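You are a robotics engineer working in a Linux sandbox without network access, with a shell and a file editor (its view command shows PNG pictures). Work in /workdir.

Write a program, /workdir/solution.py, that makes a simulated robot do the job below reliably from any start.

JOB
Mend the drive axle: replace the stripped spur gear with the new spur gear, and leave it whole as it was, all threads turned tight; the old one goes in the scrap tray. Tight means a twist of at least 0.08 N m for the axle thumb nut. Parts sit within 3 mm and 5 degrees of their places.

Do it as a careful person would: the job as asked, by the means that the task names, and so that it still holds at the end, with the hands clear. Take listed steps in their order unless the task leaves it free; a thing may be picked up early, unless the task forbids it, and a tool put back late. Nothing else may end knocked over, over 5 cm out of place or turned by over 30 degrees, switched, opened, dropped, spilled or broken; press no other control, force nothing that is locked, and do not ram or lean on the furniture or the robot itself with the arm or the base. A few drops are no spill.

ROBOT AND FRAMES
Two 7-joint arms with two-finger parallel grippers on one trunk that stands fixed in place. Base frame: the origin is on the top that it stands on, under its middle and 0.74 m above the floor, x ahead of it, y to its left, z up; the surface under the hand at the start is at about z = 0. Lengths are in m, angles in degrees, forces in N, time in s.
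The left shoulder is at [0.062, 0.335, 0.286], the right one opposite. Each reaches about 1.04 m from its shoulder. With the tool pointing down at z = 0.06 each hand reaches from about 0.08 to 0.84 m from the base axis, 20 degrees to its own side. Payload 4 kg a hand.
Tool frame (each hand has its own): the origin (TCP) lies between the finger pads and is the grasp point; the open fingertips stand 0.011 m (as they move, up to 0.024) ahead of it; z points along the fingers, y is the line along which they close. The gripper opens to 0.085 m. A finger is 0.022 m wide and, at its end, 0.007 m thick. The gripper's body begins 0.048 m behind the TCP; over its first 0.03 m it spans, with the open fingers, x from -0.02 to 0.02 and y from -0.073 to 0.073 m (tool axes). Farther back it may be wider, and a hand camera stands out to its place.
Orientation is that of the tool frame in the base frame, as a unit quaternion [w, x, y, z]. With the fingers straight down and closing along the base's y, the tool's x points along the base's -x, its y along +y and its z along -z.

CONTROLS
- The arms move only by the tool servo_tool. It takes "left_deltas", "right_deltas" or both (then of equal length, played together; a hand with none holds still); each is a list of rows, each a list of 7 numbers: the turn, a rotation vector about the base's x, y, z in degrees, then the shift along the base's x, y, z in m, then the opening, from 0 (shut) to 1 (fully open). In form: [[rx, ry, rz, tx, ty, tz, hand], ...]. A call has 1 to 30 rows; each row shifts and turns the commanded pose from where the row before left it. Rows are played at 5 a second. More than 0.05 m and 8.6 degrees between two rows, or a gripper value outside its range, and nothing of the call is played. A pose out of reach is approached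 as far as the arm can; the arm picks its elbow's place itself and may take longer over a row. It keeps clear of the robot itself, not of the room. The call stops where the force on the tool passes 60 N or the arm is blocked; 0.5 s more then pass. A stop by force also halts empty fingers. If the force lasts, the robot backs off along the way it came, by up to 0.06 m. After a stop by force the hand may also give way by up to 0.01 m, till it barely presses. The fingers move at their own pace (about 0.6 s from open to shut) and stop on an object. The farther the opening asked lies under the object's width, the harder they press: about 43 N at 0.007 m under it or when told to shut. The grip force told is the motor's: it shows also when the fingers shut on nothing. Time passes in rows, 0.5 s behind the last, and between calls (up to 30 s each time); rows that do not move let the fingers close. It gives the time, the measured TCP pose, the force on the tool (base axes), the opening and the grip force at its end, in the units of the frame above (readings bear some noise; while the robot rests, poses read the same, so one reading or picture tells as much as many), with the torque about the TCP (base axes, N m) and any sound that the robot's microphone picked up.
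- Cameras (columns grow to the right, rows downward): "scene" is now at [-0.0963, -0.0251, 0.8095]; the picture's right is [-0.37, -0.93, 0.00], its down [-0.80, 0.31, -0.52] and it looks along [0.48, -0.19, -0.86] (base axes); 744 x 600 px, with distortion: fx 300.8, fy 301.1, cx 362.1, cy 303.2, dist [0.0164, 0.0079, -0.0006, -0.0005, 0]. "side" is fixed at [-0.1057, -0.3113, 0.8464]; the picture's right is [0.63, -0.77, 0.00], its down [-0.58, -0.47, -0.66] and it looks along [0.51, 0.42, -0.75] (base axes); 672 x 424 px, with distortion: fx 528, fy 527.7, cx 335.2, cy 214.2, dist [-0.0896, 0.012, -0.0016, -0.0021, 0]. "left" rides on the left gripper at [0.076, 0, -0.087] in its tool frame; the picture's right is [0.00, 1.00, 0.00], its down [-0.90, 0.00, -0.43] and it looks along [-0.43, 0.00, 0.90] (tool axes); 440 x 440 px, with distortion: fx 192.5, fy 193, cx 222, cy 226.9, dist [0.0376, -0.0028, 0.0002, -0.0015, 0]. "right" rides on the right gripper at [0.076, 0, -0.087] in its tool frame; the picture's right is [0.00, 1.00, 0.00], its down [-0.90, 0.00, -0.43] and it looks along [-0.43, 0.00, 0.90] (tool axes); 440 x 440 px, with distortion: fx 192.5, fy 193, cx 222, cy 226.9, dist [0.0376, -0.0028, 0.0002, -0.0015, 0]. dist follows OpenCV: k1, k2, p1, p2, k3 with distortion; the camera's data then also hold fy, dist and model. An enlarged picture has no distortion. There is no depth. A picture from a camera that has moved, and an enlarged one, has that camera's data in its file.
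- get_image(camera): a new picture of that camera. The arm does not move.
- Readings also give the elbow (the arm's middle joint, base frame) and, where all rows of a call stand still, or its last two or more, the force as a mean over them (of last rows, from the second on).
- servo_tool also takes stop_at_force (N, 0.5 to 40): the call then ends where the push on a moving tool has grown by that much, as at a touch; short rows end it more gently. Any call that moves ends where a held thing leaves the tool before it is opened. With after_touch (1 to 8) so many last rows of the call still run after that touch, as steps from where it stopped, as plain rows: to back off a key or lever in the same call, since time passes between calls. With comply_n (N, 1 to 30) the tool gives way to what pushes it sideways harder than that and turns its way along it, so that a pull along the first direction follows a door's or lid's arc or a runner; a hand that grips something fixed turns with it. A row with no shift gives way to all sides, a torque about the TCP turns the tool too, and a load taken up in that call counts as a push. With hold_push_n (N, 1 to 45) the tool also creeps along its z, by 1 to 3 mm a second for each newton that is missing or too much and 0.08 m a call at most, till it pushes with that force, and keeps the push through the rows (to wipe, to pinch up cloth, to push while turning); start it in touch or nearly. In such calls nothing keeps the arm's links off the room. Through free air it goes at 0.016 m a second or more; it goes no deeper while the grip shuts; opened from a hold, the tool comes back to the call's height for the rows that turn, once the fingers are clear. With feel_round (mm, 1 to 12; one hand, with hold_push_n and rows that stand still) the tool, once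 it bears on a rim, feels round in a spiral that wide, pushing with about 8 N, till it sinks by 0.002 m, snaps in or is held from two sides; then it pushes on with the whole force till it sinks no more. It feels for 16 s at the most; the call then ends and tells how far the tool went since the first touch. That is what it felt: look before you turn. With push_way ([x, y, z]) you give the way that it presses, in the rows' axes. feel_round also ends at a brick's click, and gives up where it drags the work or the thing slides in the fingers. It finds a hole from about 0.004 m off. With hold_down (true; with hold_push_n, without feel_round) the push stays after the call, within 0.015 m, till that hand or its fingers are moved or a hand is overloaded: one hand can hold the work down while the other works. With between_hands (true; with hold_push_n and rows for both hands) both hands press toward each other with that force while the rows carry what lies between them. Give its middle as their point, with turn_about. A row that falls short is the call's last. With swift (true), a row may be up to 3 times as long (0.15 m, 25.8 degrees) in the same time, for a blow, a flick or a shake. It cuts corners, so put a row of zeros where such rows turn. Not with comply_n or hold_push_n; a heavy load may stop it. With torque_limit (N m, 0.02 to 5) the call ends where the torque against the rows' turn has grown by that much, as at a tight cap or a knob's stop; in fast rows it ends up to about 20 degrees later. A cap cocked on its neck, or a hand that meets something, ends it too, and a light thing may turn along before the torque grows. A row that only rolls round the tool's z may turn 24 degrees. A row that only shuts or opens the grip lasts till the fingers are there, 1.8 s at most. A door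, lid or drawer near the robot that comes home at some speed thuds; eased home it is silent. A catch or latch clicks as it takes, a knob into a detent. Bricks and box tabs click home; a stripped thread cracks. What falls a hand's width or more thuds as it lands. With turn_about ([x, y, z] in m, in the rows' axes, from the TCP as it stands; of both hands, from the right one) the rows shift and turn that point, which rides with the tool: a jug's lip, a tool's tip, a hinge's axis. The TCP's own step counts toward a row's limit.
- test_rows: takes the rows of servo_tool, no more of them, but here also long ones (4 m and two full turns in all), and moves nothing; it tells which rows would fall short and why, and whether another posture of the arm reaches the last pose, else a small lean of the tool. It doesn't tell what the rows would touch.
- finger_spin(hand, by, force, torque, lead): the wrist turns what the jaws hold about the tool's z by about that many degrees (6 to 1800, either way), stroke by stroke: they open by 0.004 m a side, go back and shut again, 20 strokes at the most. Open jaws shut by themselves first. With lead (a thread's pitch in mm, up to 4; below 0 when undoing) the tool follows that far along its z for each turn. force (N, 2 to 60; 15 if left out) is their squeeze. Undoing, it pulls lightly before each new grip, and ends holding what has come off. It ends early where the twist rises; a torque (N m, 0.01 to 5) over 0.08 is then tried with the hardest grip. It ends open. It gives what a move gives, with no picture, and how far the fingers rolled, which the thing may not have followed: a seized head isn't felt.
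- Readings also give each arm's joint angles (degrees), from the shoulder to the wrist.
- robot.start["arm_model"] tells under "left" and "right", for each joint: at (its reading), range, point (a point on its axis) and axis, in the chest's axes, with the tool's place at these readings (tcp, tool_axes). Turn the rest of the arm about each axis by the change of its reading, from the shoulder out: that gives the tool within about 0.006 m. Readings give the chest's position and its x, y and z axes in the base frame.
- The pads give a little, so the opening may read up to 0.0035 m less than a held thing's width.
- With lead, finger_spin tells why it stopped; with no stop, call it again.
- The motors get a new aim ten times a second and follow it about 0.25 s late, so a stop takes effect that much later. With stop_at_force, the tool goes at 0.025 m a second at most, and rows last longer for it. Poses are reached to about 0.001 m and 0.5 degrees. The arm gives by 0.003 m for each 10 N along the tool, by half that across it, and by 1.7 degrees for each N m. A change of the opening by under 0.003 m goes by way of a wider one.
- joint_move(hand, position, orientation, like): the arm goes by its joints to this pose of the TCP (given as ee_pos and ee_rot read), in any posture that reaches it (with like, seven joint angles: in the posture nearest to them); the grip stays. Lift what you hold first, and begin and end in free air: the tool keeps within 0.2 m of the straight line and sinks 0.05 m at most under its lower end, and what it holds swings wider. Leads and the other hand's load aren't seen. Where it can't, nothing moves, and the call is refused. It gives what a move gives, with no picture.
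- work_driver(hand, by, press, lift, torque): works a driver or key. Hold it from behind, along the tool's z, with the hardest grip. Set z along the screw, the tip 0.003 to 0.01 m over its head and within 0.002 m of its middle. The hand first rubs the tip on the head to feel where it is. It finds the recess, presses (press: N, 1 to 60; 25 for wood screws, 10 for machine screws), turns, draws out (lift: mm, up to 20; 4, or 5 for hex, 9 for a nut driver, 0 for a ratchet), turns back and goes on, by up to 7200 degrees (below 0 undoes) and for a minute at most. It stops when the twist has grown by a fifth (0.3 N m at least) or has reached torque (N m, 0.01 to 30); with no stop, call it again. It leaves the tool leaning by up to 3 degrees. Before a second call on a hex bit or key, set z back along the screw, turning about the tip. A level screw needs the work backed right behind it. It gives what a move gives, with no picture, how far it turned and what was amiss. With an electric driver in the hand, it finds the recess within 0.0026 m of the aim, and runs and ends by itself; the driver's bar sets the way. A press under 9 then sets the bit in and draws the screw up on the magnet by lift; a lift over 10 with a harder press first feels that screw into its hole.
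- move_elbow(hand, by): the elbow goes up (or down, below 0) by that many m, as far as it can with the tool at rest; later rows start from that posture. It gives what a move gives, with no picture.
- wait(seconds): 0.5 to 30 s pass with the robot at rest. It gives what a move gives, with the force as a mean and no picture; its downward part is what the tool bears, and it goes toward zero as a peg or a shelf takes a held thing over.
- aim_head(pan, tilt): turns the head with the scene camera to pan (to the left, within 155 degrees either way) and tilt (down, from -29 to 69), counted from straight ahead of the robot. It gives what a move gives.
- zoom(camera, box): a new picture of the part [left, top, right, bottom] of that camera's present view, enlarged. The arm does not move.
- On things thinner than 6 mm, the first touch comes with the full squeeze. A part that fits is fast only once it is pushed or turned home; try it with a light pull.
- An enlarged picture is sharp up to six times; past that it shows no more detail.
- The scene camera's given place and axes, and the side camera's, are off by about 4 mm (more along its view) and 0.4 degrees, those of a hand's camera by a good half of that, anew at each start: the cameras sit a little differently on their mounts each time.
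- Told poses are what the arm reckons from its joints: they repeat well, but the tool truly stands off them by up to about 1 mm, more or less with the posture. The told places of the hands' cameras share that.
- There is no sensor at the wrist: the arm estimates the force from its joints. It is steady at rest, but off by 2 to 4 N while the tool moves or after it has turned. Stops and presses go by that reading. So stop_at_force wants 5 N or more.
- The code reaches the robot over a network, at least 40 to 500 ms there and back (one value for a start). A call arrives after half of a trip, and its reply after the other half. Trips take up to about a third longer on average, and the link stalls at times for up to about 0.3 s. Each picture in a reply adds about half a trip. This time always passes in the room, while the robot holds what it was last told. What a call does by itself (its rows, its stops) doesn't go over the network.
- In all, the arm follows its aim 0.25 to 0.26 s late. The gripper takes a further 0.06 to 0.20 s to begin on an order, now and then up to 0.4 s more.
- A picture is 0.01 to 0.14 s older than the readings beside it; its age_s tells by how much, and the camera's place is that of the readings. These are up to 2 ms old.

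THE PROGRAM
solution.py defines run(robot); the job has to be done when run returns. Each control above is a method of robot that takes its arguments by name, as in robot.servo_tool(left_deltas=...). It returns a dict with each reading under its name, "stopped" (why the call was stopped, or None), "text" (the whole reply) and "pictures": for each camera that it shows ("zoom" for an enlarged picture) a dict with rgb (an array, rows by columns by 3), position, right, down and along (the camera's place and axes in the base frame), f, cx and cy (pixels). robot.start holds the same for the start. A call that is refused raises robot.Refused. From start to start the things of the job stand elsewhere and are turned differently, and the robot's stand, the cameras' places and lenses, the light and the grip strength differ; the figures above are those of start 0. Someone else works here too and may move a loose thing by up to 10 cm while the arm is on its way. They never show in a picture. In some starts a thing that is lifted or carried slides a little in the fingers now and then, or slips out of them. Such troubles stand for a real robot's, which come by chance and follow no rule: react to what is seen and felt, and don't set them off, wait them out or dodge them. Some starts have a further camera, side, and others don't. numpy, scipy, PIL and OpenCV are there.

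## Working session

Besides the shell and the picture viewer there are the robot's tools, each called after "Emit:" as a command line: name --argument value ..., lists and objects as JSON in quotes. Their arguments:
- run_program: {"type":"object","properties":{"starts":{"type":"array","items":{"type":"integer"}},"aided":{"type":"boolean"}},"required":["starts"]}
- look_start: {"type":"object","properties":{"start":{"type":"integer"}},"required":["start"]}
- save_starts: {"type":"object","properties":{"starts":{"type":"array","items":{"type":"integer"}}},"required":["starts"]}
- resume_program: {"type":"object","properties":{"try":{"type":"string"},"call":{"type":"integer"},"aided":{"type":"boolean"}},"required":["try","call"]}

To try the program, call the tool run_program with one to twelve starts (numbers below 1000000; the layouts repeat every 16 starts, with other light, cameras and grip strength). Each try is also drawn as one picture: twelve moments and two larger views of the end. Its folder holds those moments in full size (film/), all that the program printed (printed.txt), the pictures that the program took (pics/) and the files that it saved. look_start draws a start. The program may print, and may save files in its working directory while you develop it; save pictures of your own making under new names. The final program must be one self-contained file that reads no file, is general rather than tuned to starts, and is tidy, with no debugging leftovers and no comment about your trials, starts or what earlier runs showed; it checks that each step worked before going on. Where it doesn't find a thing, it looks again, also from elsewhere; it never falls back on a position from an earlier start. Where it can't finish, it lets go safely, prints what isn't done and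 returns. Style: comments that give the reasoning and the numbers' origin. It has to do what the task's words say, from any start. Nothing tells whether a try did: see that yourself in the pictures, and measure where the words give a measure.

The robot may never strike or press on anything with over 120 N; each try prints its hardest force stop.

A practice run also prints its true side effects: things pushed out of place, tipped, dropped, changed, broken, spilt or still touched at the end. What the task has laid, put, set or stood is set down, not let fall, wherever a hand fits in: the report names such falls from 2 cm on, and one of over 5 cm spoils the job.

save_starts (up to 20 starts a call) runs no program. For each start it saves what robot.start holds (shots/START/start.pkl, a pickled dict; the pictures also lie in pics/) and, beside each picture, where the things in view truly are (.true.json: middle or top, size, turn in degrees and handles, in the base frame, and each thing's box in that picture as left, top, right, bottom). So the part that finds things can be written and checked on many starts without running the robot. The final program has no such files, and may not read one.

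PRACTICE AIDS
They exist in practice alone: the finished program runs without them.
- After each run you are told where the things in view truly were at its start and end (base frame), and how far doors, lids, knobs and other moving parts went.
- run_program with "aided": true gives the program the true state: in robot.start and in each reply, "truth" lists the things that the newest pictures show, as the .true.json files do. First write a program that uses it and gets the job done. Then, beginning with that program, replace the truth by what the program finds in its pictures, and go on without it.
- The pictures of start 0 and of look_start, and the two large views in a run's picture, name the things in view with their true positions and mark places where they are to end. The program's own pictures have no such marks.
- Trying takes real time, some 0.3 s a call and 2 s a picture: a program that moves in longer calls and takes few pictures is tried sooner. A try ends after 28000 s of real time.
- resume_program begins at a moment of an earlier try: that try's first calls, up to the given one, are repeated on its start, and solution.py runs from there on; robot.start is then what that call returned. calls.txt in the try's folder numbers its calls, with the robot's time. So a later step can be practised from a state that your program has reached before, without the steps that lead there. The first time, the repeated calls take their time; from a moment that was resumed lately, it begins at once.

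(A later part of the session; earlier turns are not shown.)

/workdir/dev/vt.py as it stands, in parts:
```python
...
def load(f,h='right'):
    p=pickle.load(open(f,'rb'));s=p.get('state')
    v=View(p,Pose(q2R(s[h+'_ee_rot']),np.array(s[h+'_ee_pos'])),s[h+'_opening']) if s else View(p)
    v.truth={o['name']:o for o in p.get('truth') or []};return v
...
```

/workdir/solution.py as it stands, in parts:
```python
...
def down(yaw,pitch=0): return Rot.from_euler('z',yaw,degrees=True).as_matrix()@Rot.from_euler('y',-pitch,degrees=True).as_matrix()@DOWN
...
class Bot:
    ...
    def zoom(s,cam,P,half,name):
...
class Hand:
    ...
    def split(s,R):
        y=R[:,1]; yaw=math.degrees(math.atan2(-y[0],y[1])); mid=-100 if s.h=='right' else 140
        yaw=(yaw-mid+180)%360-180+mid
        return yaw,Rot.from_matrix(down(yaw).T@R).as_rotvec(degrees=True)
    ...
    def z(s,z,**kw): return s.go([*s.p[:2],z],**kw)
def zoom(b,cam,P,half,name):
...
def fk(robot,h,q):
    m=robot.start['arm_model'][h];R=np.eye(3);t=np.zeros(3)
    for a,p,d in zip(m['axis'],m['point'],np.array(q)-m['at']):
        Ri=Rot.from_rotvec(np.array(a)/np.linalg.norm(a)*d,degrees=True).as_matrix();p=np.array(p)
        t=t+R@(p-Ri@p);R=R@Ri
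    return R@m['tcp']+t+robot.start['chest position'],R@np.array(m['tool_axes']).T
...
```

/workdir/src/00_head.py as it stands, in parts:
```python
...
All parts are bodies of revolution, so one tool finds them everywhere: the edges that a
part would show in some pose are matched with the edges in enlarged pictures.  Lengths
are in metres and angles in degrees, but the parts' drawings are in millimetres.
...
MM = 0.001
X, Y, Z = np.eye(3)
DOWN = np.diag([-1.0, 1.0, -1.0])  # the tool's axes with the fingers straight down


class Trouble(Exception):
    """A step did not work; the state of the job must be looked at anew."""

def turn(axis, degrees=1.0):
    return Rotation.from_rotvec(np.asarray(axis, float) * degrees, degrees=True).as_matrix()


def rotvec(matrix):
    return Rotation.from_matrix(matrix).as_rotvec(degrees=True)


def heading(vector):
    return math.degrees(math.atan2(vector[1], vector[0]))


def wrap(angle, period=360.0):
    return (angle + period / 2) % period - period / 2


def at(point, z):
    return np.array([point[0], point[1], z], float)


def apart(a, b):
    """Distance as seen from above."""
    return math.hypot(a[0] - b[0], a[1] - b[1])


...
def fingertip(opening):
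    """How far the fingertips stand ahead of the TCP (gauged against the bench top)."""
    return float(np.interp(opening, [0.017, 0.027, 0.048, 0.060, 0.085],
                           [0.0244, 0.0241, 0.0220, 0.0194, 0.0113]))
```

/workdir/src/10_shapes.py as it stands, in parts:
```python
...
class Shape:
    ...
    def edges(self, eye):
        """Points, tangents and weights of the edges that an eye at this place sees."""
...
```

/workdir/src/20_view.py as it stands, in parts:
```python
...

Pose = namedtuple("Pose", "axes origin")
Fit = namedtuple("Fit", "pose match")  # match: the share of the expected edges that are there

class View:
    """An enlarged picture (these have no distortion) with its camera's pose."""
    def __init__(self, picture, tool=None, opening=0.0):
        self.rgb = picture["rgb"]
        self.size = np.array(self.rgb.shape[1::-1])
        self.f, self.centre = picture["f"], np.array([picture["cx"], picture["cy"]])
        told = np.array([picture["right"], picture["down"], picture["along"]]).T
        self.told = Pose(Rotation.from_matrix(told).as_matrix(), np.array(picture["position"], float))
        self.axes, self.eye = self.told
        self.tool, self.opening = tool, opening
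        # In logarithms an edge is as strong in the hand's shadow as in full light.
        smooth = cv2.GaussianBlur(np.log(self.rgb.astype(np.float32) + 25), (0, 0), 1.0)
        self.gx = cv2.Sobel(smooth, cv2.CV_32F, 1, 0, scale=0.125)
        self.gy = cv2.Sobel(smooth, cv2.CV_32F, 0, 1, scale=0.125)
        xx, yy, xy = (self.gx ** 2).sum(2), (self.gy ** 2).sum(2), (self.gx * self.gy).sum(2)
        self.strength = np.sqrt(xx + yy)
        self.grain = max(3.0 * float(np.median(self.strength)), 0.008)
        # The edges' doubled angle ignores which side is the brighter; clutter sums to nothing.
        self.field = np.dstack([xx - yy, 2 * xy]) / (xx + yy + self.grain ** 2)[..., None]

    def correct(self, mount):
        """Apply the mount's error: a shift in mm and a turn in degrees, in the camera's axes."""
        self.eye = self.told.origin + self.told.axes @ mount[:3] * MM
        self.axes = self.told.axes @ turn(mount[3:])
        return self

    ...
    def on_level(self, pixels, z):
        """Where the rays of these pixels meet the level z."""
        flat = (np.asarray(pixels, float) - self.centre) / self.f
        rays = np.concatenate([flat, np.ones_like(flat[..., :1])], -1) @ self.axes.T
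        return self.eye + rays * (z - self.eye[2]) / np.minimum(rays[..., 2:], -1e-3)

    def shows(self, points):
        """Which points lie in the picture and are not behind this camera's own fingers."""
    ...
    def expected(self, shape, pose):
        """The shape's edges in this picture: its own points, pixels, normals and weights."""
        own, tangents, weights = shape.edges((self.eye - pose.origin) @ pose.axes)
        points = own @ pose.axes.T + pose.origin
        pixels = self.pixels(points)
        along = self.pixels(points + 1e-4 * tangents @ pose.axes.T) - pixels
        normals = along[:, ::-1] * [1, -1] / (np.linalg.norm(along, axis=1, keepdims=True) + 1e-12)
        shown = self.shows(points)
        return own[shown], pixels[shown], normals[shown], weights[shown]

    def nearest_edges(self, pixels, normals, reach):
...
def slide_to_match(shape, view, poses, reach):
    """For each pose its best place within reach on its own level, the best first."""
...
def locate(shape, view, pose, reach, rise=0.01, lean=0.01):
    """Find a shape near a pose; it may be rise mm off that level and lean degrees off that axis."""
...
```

View /workdir/pics/a.png

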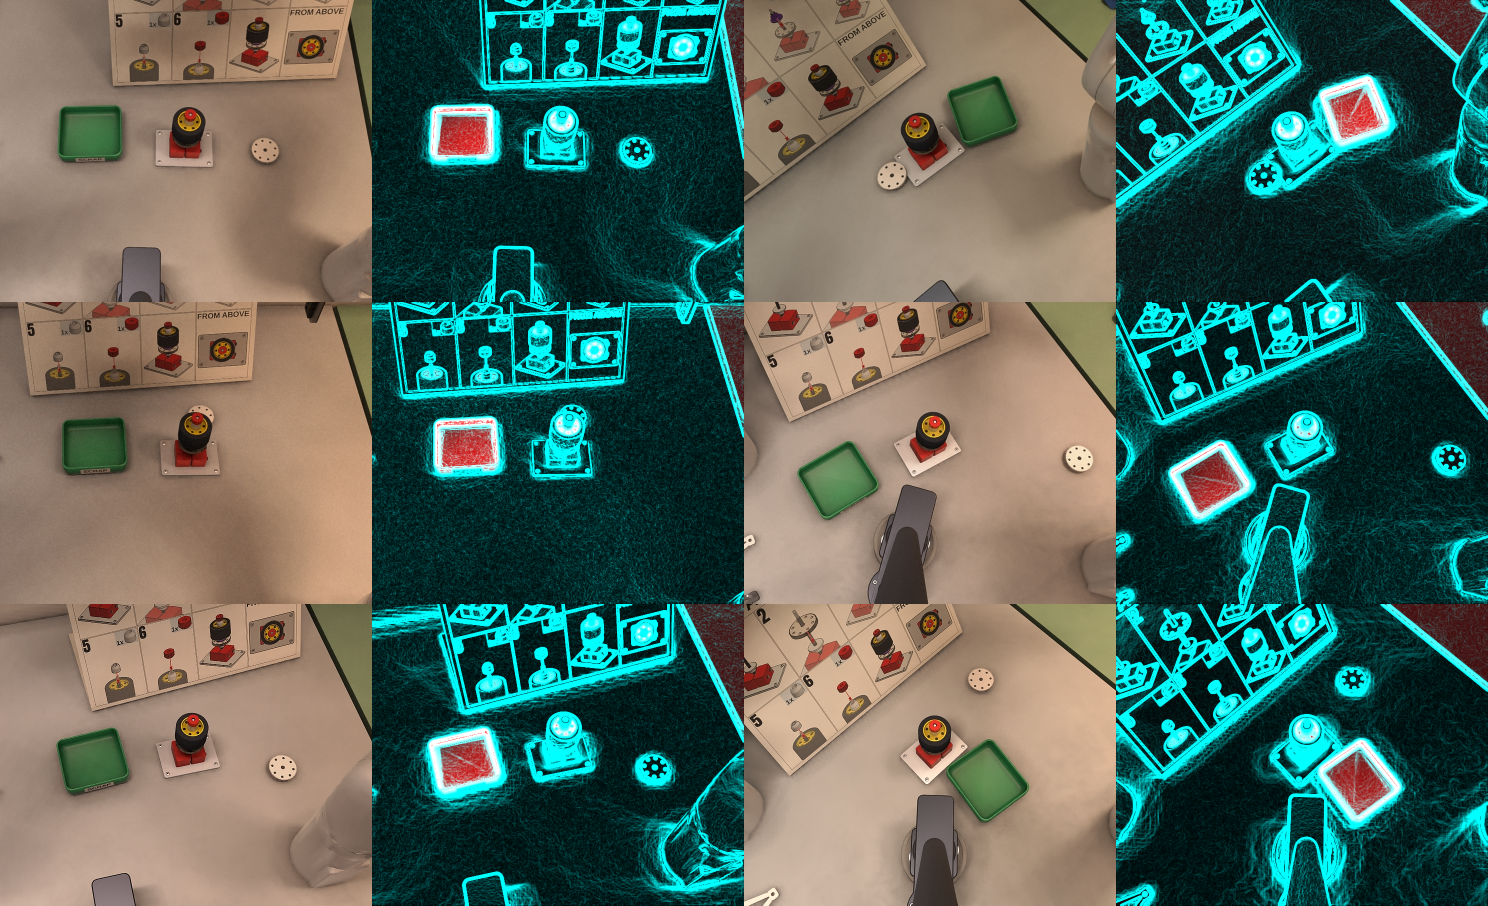

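```bash
cd /workdir && python - <<'E'
import pickle
m=set()
for s in range(16):
    st=pickle.load(open(f'shots/{s}/start.pkl','rb'))
    for c,p in st['pictures'].items(): m.add((c,p.get('model'),p['rgb'].shape))
print(m, st['arm_model']['right']['axis'][0], st['arm_model']['right']['range'])
s=open('src/00_head.py').read()
s=s.replace('''DOWN = np.diag([-1.0, 1.0, -1.0])  # the tool's axes with the fingers straight down
''','''UPRIGHT = np.eye(3)
''')
s=s.replace('''def turn(axis''','''class Pose(namedtuple("Pose", "axes origin")):
    def place(self, points):
        return points @ self.axes.T + self.origin

    def then(self, other):
        return Pose(self.axes @ other.axes, self.place(other.origin))

    def inverse(self):
        return Pose(self.axes.T, -self.origin @ self.axes)

    def shifted(self, by):
        return Pose(self.axes, self.origin + by)

    def at_height(self, z):
        return Pose(self.axes, at(self.origin, z))


def turn(axis''',1)
open('src/00_head.py','w').write(s)

s=open('src/20_view.py').read()
s=s.replace('Pose = namedtuple("Pose", "axes origin")\n','')
s=s.replace('own @ pose.axes.T + pose.origin','pose.place(own)')
s=s.replace('''        shown = self.shows(points)
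        return own''','''        shown = self.shows(points)
        shown &= shown.mean() > 0.5  # a scrap of a shape would match almost anywhere
        return own''')
s+='''

def scan(shape, view, rests, likely):
    """Search a whole picture for a shape in any of its resting poses, where likely(pose) holds."""
    hits = []
    for column in range(60, view.size[0], 110):
        for row in range(60, view.size[1], 110):
            seed = at(view.on_level([column, row], shape.height), 0)
            if apart(seed, view.eye) < 0.9:
                reach = 70 * np.linalg.norm(seed - view.eye) / view.f
                hits += slide_to_match(shape, view, [rest.shifted(seed) for rest in rests], reach)[:3]
    poses = []
    for pose, _ in sorted(hits, key=lambda fit: -fit.match):
        if len(poses) < 8 and likely(pose) and all(apart(pose.origin, other.origin) > 0.015 for other in poses):
            poses.append(pose)
    return sorted((locate(shape, view, pose, 4 * MM) for pose in poses), key=lambda fit: -fit.match)


def camera_pose(picture):
    axes = np.array([picture["right"], picture["down"], picture["along"]]).T
    return Pose(Rotation.from_matrix(axes).as_matrix(), np.array(picture["position"], float))


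def enlarge(robot, camera, lens, point, radius):
    """An enlarged picture of what lies within radius of a point given in the camera's axes."""
    depth = max(point[2], 0.02)
    flat = point[:2] / depth
    square = min(flat @ flat, 3.0)
    k1, k2 = lens.get("dist", (0, 0))[:2]
    size = np.array(lens["rgb"].shape[1::-1])
    half = size * np.clip(lens["f"] * radius * math.sqrt(1 + square) / depth / size.min(), 1 / 12, 1 / 2)
    centre = lens["f"] * flat * (1 + k1 * square + k2 * square ** 2) + [lens["cx"], lens["cy"]]
    centre = np.clip(centre, half, size - half)
    box = [int(edge) for edge in (*(centre - half), *(centre + half))]
    return robot.zoom(camera=camera, box=box)["pictures"]["zoom"]
'''
s=s.replace('''        told = np.array([picture["right"], picture["down"], picture["along"]]).T
        self.told = Pose(Rotation.from_matrix(told).as_matrix(), np.array(picture["position"], float))
''','''        self.told = camera_pose(picture)
''')
open('src/20_view.py','w').write(s)
E
cat > src/30_arm.py <<'E'


# ---------------------------------------------------------------- the arm

WIDEST = 0.085
TRAVEL = 0.178  # at this height of the TCP all that it carries clears the axle's tip


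def attitude(yaw, lean=0.0):
    """Tool axes: fingers down and the camera's side facing yaw; a lean raises that side."""
    return turn(Z, yaw) @ np.diag([1.0, -1.0, -1.0]) @ turn(Y, lean)


class Arm:
    """One arm: its readings, the pose it was told to take, its moves and its camera."""

    def __init__(self, robot, side):
        self.robot, self.side, self.reply = robot, side, robot.start
        self.model = {key: np.array(value, float) for key, value in robot.start["arm_model"][side].items()}
        self.chest = Pose(np.array(robot.start["chest axes"]).T, np.array(robot.start["chest position"]))
        self.shoulder = self.chest.place(self.model["point"][0])
        self.lens = robot.start["pictures"][side]
        self.camera = self.tool.inverse().then(camera_pose(self.lens))
        self.mount = np.zeros(6)
        self.aim, self.grip = self.tool, WIDEST

    def reading(self, name):
        return np.array(self.reply[f"{self.side}_{name}"], float)

    @property
    def tool(self):
        return Pose(Rotation.from_quat(np.roll(self.reading("ee_rot"), -1)).as_matrix(), self.reading("ee_pos"))

    @property
    def opening(self):
        return float(self.reading("opening"))

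    def look(self, point, radius):
        local = self.tool.then(self.camera).inverse().place(point)
        picture = enlarge(self.robot, self.side, self.lens, local, radius)
        return View(picture, self.tool, self.opening).correct(self.mount)

    # Postures

    def links(self, joints):
        """The joints' points and axes, and the tool's pose, at these joint angles."""
        frame, points, axes = self.chest, [], []
        for axis, point, angle in zip(self.model["axis"], self.model["point"], joints - self.model["at"]):
            points.append(frame.place(point))
            axes.append(frame.axes @ axis)
            swing = turn(axis, angle)
            frame = frame.then(Pose(swing, point - swing @ point))
        return np.array(points), np.array(axes), frame.then(Pose(self.model["tool_axes"].T, self.model["tcp"]))

    def outward(self, point):
        """The yaw at which the last joint stands in the middle of its range."""
        return heading(point - self.shoulder)

    def twist(self, pose):
        return wrap(heading(pose.axes[:, 1]) + 90 - self.outward(pose.origin))

    def posture(self, pose):
        """Joint angles for a pose with the elbow straight up, or None if it is out of reach so."""
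        sense = self.model["axis"][0, 2]
        joints = np.array([sense * self.outward(pose.origin), 30, 0, 100, 0, 50, sense * self.twist(pose)])
        free = [0, 1, 3, 4, 5, 6]
        for _ in range(25):
            points, axes, tool = self.links(joints)
            error = np.r_[pose.origin - tool.origin, np.radians(rotvec(pose.axes @ tool.axes.T))]
            if np.abs(error).max() < MM:
                low, high = self.model["range"].T
                within = (joints > low + 5).all() and (joints < high - 5).all()
                return joints if within and joints[3] > 25 else None
            jacobian = np.hstack([np.cross(axes, tool.origin - points), axes])[free].T
            step = np.degrees(np.linalg.solve(jacobian.T @ jacobian + 1e-4 * np.eye(6), jacobian.T @ error))
            joints[free] += step * min(1.0, 20 / np.abs(step).max())
        return None

    def take_posture(self, joints, pose=None):
        pose = pose or self.links(np.array(joints, float))[2]
        try:
            self.reply = self.robot.joint_move(
                hand=self.side, position=pose.origin.tolist(), like=[float(angle) for angle in joints],
                orientation=np.roll(Rotation.from_matrix(pose.axes).as_quat(), 1).tolist())
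        except self.robot.Refused:
            return False
        self.aim = self.tool
        return not self.reply["stopped"]

    def park(self):
        """Draw the hand in and up, then swing it out to its own side, high over everything."""
        sense = self.model["axis"][0, 2] * np.sign(self.shoulder[1])
        for swing in (0, 70):
            self.take_posture([sense * swing, -5, 0, 95, 0, 90, self.reading("joint angles")[6]])

    # Moves

    def play(self, rows, **options):
        rows = [[*map(float, row), self.grip / WIDEST] for row in rows]
        self.reply = self.robot.servo_tool(**{f"{self.side}_deltas": rows}, **options)

    def move(self, pose, step=0.04, force=None):
        """Go straight to a pose.  With a force, stop at a touch and tell whether there was one."""
        start = self.aim
        # The yaw is interpolated by itself, so that the wrist never turns through its stop.
        yaws = [self.outward(end.origin) + self.twist(end) for end in (start, pose)]
        leans = [rotvec(attitude(yaw).T @ end.axes) for yaw, end in zip(yaws, (start, pose))]
        way = pose.origin - start.origin
        swing = abs(yaws[1] - yaws[0]) + np.linalg.norm(leans[1] - leans[0])
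        count = max(1, math.ceil(np.linalg.norm(way) / step), math.ceil(swing / 8))
        axes = [attitude(yaw) @ turn(lean)
                for yaw, lean in zip(np.linspace(*yaws, count + 1), np.linspace(*leans, count + 1))]
        rows = [[*rotvec(after @ before.T), *way / count] for before, after in zip(axes, axes[1:])]
        for first in range(0, count, 30):
            self.play(rows[first:first + 30], **({"stop_at_force": force} if force else {}))
            stopped = self.reply["stopped"] or ("out of reach" if "out of reach" in self.reply["text"] else None)
            if stopped and force and "force" in stopped:
                self.aim = Pose(pose.axes, start.origin + way * (way @ (self.tool.origin - start.origin)) / (way @ way))
                return True
            if stopped:
                self.aim = self.tool
                raise Trouble(f"the arm did not get there ({stopped})")
        self.aim = pose
        return False

    def settle(self):
        """Take out what the joints' friction has left between the aim and the tool."""
        for _ in range(3):
            miss, skew = self.aim.origin - self.tool.origin, rotvec(self.aim.axes @ self.tool.axes.T)
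            if np.abs(miss).max() < 0.35 * MM and np.abs(skew).max() < 0.5:
                return
            if np.linalg.norm(miss) > 0.02 or np.linalg.norm(skew) > 8:
                self.aim = self.tool
                raise Trouble("the arm is not where it was sent")
            self.play([0.8 * np.r_[skew, miss]] + [np.zeros(6)] * 2)

    def lower(self, z, force=7):
        """Sink to a height at 0.01 m/s, slowly enough to stop gently at a touch."""
        return self.move(self.aim.at_height(z), 2 * MM, force)

    def rise(self):
        if self.aim.origin[2] < TRAVEL - MM:
            self.move(self.aim.at_height(TRAVEL), 0.025)

    def travel(self, pose):
        """Go up and across to above a pose; the elbow, which drifts on the way, is put back up."""
        self.rise()
        above = pose.at_height(max(pose.origin[2], TRAVEL))
        self.move(above)
        joints = self.posture(above)
        if joints is not None and np.abs(joints - self.reading("joint angles"))[:3].max() > 40:
            self.take_posture(joints, above)
            self.aim = above

    def fingers(self, opening):
        self.grip = float(np.clip(opening, 0, WIDEST))
        self.play([np.zeros(6)] * 2)

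    def feel(self):
        """Let a held part that bears on a rim feel its way down."""
        self.play([np.zeros(6)] * 2, hold_push_n=12, feel_round=4, push_way=[0, 0, -1])
        self.aim = Pose(self.aim.axes, self.tool.origin)

    def spin(self, degrees, **options):
        """Turn the nut between the fingers; tells why the turning stopped, if it did."""
        self.reply = self.robot.finger_spin(hand=self.side, by=degrees, **options)
        self.aim = Pose(attitude(heading(self.tool.axes[:, 0])), at(self.aim.origin, self.tool.origin[2]))
        return self.reply["stopped"] or ""
E
cat > src/40_bench.py <<'E'


# ---------------------------------------------------------------- the bench from above

CELL = 2 * MM
GRID = np.stack(np.meshgrid(np.arange(-0.1, 0.9, CELL), np.arange(-0.7, 0.7, CELL), [0.0], indexing="ij"), -1)[:, :, 0]
TRAY_SIZE = np.array([0.110, 0.100, 0.025])
TRAY_FLOOR = 0.004


def cells(points):
    index = np.round((np.asarray(points)[..., :2] - GRID[0, 0, :2]) / CELL).astype(int)
    return tuple(np.clip(index, 0, np.array(GRID.shape[:2]) - 1).T)


def flatten(view, layer, z=0.0, outside=0.0):
    """A layer of a picture, laid out on the grid as if all that it shows were at height z."""
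    pixels = np.clip(view.pixels(GRID + z * Z), -10, 2000).astype(np.float32)
    return cv2.remap(layer.astype(np.float32), pixels, None, cv2.INTER_LINEAR, borderValue=outside)


def depth_in(mask):
    """For each cell of a mask, its distance from the mask's border."""
    return cv2.distanceTransform(mask.astype(np.uint8), cv2.DIST_L2, 5) * CELL


def drum(centre, radius, *levels):
    return np.array([at(centre, z) + radius * turn(Z, angle)[0] for z in levels for angle in range(0, 360, 30)])


def tray_corners(tray):
    return tray.place(np.array([(x, y, z) for x in (-0.5, 0.5) for y in (-0.5, 0.5) for z in (0, 1)]) * TRAY_SIZE)


def in_tray(tray, point, margin=0.0):
    return bool((np.abs(tray.inverse().place(point)) < TRAY_SIZE / 2 - margin)[:2].all())


def spot_tray(view):
    """The scrap tray is the one strongly green patch of its size; None if there is none."""
    red, green, blue = cv2.split(cv2.GaussianBlur(np.log(view.rgb.astype(np.float32) + 10), (0, 0), 1.5))
    patch = flatten(view, green - (red + blue) / 2 > 0.28, TRAY_SIZE[2] * 0.7)
    offsets = np.stack([*np.mgrid[-50:51, -50:51] * CELL, np.zeros((101, 101))], -1)
    best = Fit(None, 0.6)
    for yaw in range(0, 180, 6):
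        beyond = (np.abs(offsets @ turn(Z, yaw)) - TRAY_SIZE / 2)[..., :2].max(axis=-1)
        template = np.where(beyond < 0, 1.0, -1.0 * (beyond < 0.015)) / (beyond < 0).sum()
        scores = cv2.filter2D(patch, -1, cv2.GaussianBlur(template, (0, 0), 1.5))
        cell = np.unravel_index(np.argmax(scores), scores.shape)
        if scores[cell] > best.match:
            best = Fit(Pose(turn(Z, yaw), GRID[cell]), scores[cell])
    return best.pose


def hand_points(opening):
    """Points on the underside of the fingers, the gripper, its camera and the wrist, in tool axes."""
    pad, tip = opening / 2, fingertip(opening)
    finger = [(pad, tip), (pad + 0.007, tip), (pad + 0.018, tip - 0.025), (pad + 0.03, tip - 0.04)]
    points = [(x, side * y, z) for x in (-0.011, 0, 0.011) for side in (-1, 1) for y, z in finger]
    points += [(x, y, -0.048) for x in (-0.02, 0, 0.02) for y in np.linspace(-0.065, 0.065, 13)]
    points += [(x, y, -0.068) for x in (0.05, 0.065, 0.08, 0.097) for y in np.linspace(-0.025, 0.025, 5)]
    return np.vstack([points, drum(0 * X, 0.04, -0.078), drum(0 * X, 0.05, -0.15, -0.22, -0.31)])


class Bench:
    """Where a wide picture shows bare bench, and how high all else may stand.

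    The bench is plain, so it is the largest region without edges.  Of the rest only the
    outline is known; it is taken to rise from there as steeply as the leaning leaflet
    does.  Known solids (convex sets of points) and the arms are entered as they are.
    """

    def __init__(self, view, solids, arms):
        self.view = view
        hidden = np.zeros(view.size[::-1], np.uint8)
        for solid in solids:
            cv2.fillConvexPoly(hidden, cv2.convexHull(view.pixels(solid).astype(np.int32)), 1)
        for arm in arms:
            joints, _, tool = arm.links(arm.reading("joint angles"))
            for a, b in zip([at(joints[0], 0), *joints], [*joints, tool.origin]):
                for point in np.linspace(a, b, 8):
                    radius = 0.06 * view.f / max((point - view.eye) @ view.axes[:, 2], 0.1)
                    cv2.circle(hidden, tuple(np.clip(view.pixels(point), -9999, 9999).astype(int).tolist()), int(radius), 1, -1)
        hidden = depth_in(flatten(view, hidden) < 0.5) < 0.008
        plain = flatten(view, cv2.GaussianBlur(view.strength, (0, 0), 1.5), outside=9.0) < max(view.grain, 0.02)
        regions, _ = ndimage.label(depth_in(plain & ~hidden) > 0.005)
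        self.bare = regions == 1 + np.argmax(np.bincount(regions.ravel(), minlength=2)[1:])
        self.room = depth_in(self.bare)
        self.heights = np.where(hidden, 0, 2.5 * np.maximum(depth_in(~self.bare) - 0.005, 0)).astype(np.float32)
        self.unknown = self.heights.copy()
        for solid in sorted(solids, key=lambda solid: solid[:, 2].max()):
            outline = cv2.convexHull(np.stack(cells(solid)[::-1], 1).astype(np.int32))
            cv2.fillConvexPoly(self.heights, outline, float(solid[:, 2].max()))
        self.heights = cv2.dilate(self.heights, cv2.getStructuringElement(cv2.MORPH_ELLIPSE, (7, 7)))

    def crowding(self, tool, points):
        """How deep the hand would reach into things at this pose."""
        points = tool.place(points)
        return max(0.0, float((self.heights[cells(points)] - points[:, 2]).max()))
E
grep -n "finger_spin" -B3 -A10 runs/007_start0/solution.py | sed -n 1,70p; tail -c 1500 runs/007_start0/printed.txt
```

```text
{('side', 'radial', (424, 672, 3)), ('left', 'radial', (440, 440, 3)), ('right', 'radial', (440, 440, 3)), ('scene', 'radial', (600, 744, 3))} [0.0, 0.0, 1.0] [[-175.0, 175.0], [-126.0, 126.0], [-175.0, 175.0], [2.0, 145.0], [-175.0, 175.0], [-117.0, 117.0], [-175.0, 175.0]]
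87-def run(robot):
88-    b=resume(robot);H=Hand(b,'right')
89-    for i in range(4):
90:        b.last=robot.finger_spin(hand='right',by=360 if i==0 else 1800,force=20,lead=0.8,torque=0.12); brief(b.last)
91-        truth(robot.get_image(camera='right'),'axle thumb','cone','wheel','new','hub')
92-        if b.last['stopped']: break
93-    zoom(b,'right',H.p-[0,0,0.025],37,'tight')
94-    for t in (0.12,0.16,0.2,0.3,0.45,0.7,1.2):
95:        b.last=robot.finger_spin(hand='right',by=90,force=20,lead=0.8,torque=t); print(t);brief(b.last); print(b.last['stopped'])
96-        truth(robot.get_image(camera='right'),'axle thumb')
lled: 2.0', 'strokes: 2']
the twist at the wrist rose to the torque asked for
   TRUE axle thumb nut [0.377, -0.07, 0.122] -89.0 0 [0.117, 0.128]
0.2
 t 931.7 p [0.3772, -0.0715, 0.1402] q [0.006, -0.635, 0.773, -0.001] F [2.2, 0.4, -0.4] T [0.05, 0.39, -0.05] o 0.0265 g 0.1 ez 0.649 | the twist at the wrist rose to the torque asked for ['fingers rolled: 2.0', 'strokes: 2']
the twist at the wrist rose to the torque asked for
   TRUE axle thumb nut [0.377, -0.07, 0.122] -89.0 0 [0.117, 0.128]
0.3
 t 963.1 p [0.378, -0.0697, 0.1398] q [0.005, -0.262, 0.965, 0.002] F [0.0, 0.6, -2.2] T [0.01, 0.1, -0.29] o 0.0272 g 0.0 ez 0.6351 |  ['fingers rolled: 90.0', 'strokes: 4']
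None
   TRUE axle thumb nut [0.377, -0.07, 0.122] -90.0 0 [0.117, 0.128]
0.45
 t 979.8 p [0.3778, -0.07, 0.14] q [0.004, -0.005, 1.0, 0.004] F [0.4, -1.2, -2.9] T [0.42, 0.05, -0.29] o 0.0259 g 0.0 ez 0.6052 |  ['fingers rolled: 90.0', 'strokes: 2']
None
   TRUE axle thumb nut [0.377, -0.07, 0.122] -90.0 0 [0.117, 0.128]
0.7
 t 1001.5 p [0.3774, -0.0702, 0.1396] q [0.007, -0.27, 0.963, 0.0] F [0.2, -0.6, -2.3] T [0.25, -0.02, -0.47] o 0.0259 g 0.1 ez 0.629 |  ['fingers rolled: 90.0', 'strokes: 2']
None
   TRUE axle thumb nut [0.377, -0.07, 0.122] -90.0 0 [0.117, 0.128]
1.2
 t 1015.6 p [0.3773, -0.0701, 0.14] q [0.006, -0.013, 1.0, 0.0] F [0.9, 0.3, -2.2] T [0.09, 0.1, -0.23] o 0.0259 g 0.1 ez 0.6069 |  ['fingers rolled: 90.0', 'strokes: 2']
None
   TRUE axle thumb nut [0.377, -0.07, 0.122] -90.0 0 [0.117, 0.128]
```

```bash
cd /workdir && grep -h "finger_spin" runs/00[3456]_start0/solution.py; grep -h "rolled" runs/00[3456]_start0/printed.txt | cut -c1-260 | head -12;  grep -h "rolled" runs/007_start0/printed.txt | cut -c1-260 | head -3
```

```text
        b.last=robot.finger_spin(hand='right',by=-360,force=20,lead=-1.0); brief(b.last)
 t 105.3 p [0.3776, -0.0706, 0.1429] q [0.001, 0.71, 0.704, 0.001] F [-0.3, 0.0, 0.5] T [0.04, -0.12, 0.09] o 0.0265 g 0.0 j [16.2, 29.2, -32.4, 106.9, 20.3, 49.4, 30.9] ez 0.6551 | None ['fingers rolled: -360.0', 'strokes: 5']
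 t 146.4 p [0.3776, -0.07, 0.1444] q [0.004, 0.71, 0.705, 0.0] F [-1.1, -1.0, 0.5] T [0.24, -0.13, 0.13] o 0.0265 g 0.0 j [16.3, 29.3, -32.8, 106.6, 20.8, 50.1, 30.3] ez 0.6539 | None ['fingers rolled: -360.0', 'strokes: 4']
 t 185.6 p [0.3776, -0.0703, 0.145] q [0.005, 0.712, 0.702, -0.001] F [-0.3, 0.3, 0.5] T [-0.1, -0.2, 0.13] o 0.0265 g 0.0 j [17.7, 28.8, -30.8, 106.5, 19.5, 50.0, 31.1] ez 0.6559 | None ['fingers rolled: -360.0', 'strokes: 4']
 t 226.0 p [0.3776, -0.0712, 0.1459] q [0.004, 0.714, 0.7, -0.005] F [-1.8, 0.5, -0.2] T [-0.05, -0.21, 0.16] o 0.0265 g 0.0 j [17.6, 29.0, -30.9, 106.0, 19.4, 50.8, 31.0] ez 0.6551 | None ['fingers rolled: -360.0', 'strokes: 4']
 t 266.6 p [0.3777, -0.0702, 0.1468] q [0.006, 0.713, 0.701, -0.007] F [-1.1, -0.6, 0.1] T [0.21, -0.13, 0.2] o 0.0265 g 0.1 j [18.2, 29.0, -30.4, 105.7, 19.2, 51.3, 31.1] ez 0.6551 | None ['fingers rolled: -360.0', 'strokes: 4']
 t 306.7 p [0.3777, -0.0702, 0.1477] q [0.005, 0.715, 0.699, -0.008] F [0.0, -1.5, 1.4] T [0.36, -0.05, 0.06] o 0.0265 g 0.0 j [17.7, 29.2, -31.2, 105.4, 19.6, 51.7, 30.5] ez 0.6549 | None ['fingers rolled: -360.0', 'strokes: 4']
 t 316.6 p [0.3776, -0.0704, 0.1531] q [-0.008, -0.635, 0.772, -0.006] F [-2.0, -1.7, -4.3] T [0.42, -0.22, -0.26] o 0.0173 g 42.5 j [-4.2, 50.1, -77.0, 104.4, 52.1, 72.0, 170.1] ez 0.561 | it has come off its thread and is still held ['fingers rolled: -170.0'
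dict_keys(['stopped', 'text', 'clock', 'left_ee_pos', 'left_ee_rot', 'left_contact_force', 'left_torque', 'left_opening', 'left_grasp_force', 'left_joint angles', 'left_elbow', 'right_ee_pos', 'right_ee_rot', 'right_contact_force', 'right_torque', 'right_openi
 t 739.9 p [0.3779, -0.0701, 0.1463] q [-0.001, -0.706, 0.708, 0.006] F [2.3, 1.0, -0.8] T [-0.07, 0.42, -0.01] o 0.0265 g 0.1 ez 0.656 |  ['fingers rolled: 360.0', 'strokes: 3']
 t 801.0 p [0.3779, -0.0704, 0.144] q [0.001, 0.004, 1.0, 0.007] F [0.6, -0.8, -1.5] T [0.29, 0.16, -0.31] o 0.0265 g 0.0 ez 0.6029 |  ['fingers rolled: 810.0', 'strokes: 6']
 t 872.9 p [0.3776, -0.0701, 0.1415] q [0.008, 0.004, 1.0, 0.006] F [0.7, -2.0, -1.9] T [0.56, 0.16, -0.2] o 0.0272 g 0.0 ez 0.603 |  ['fingers rolled: 900.0', 'strokes: 6']
```

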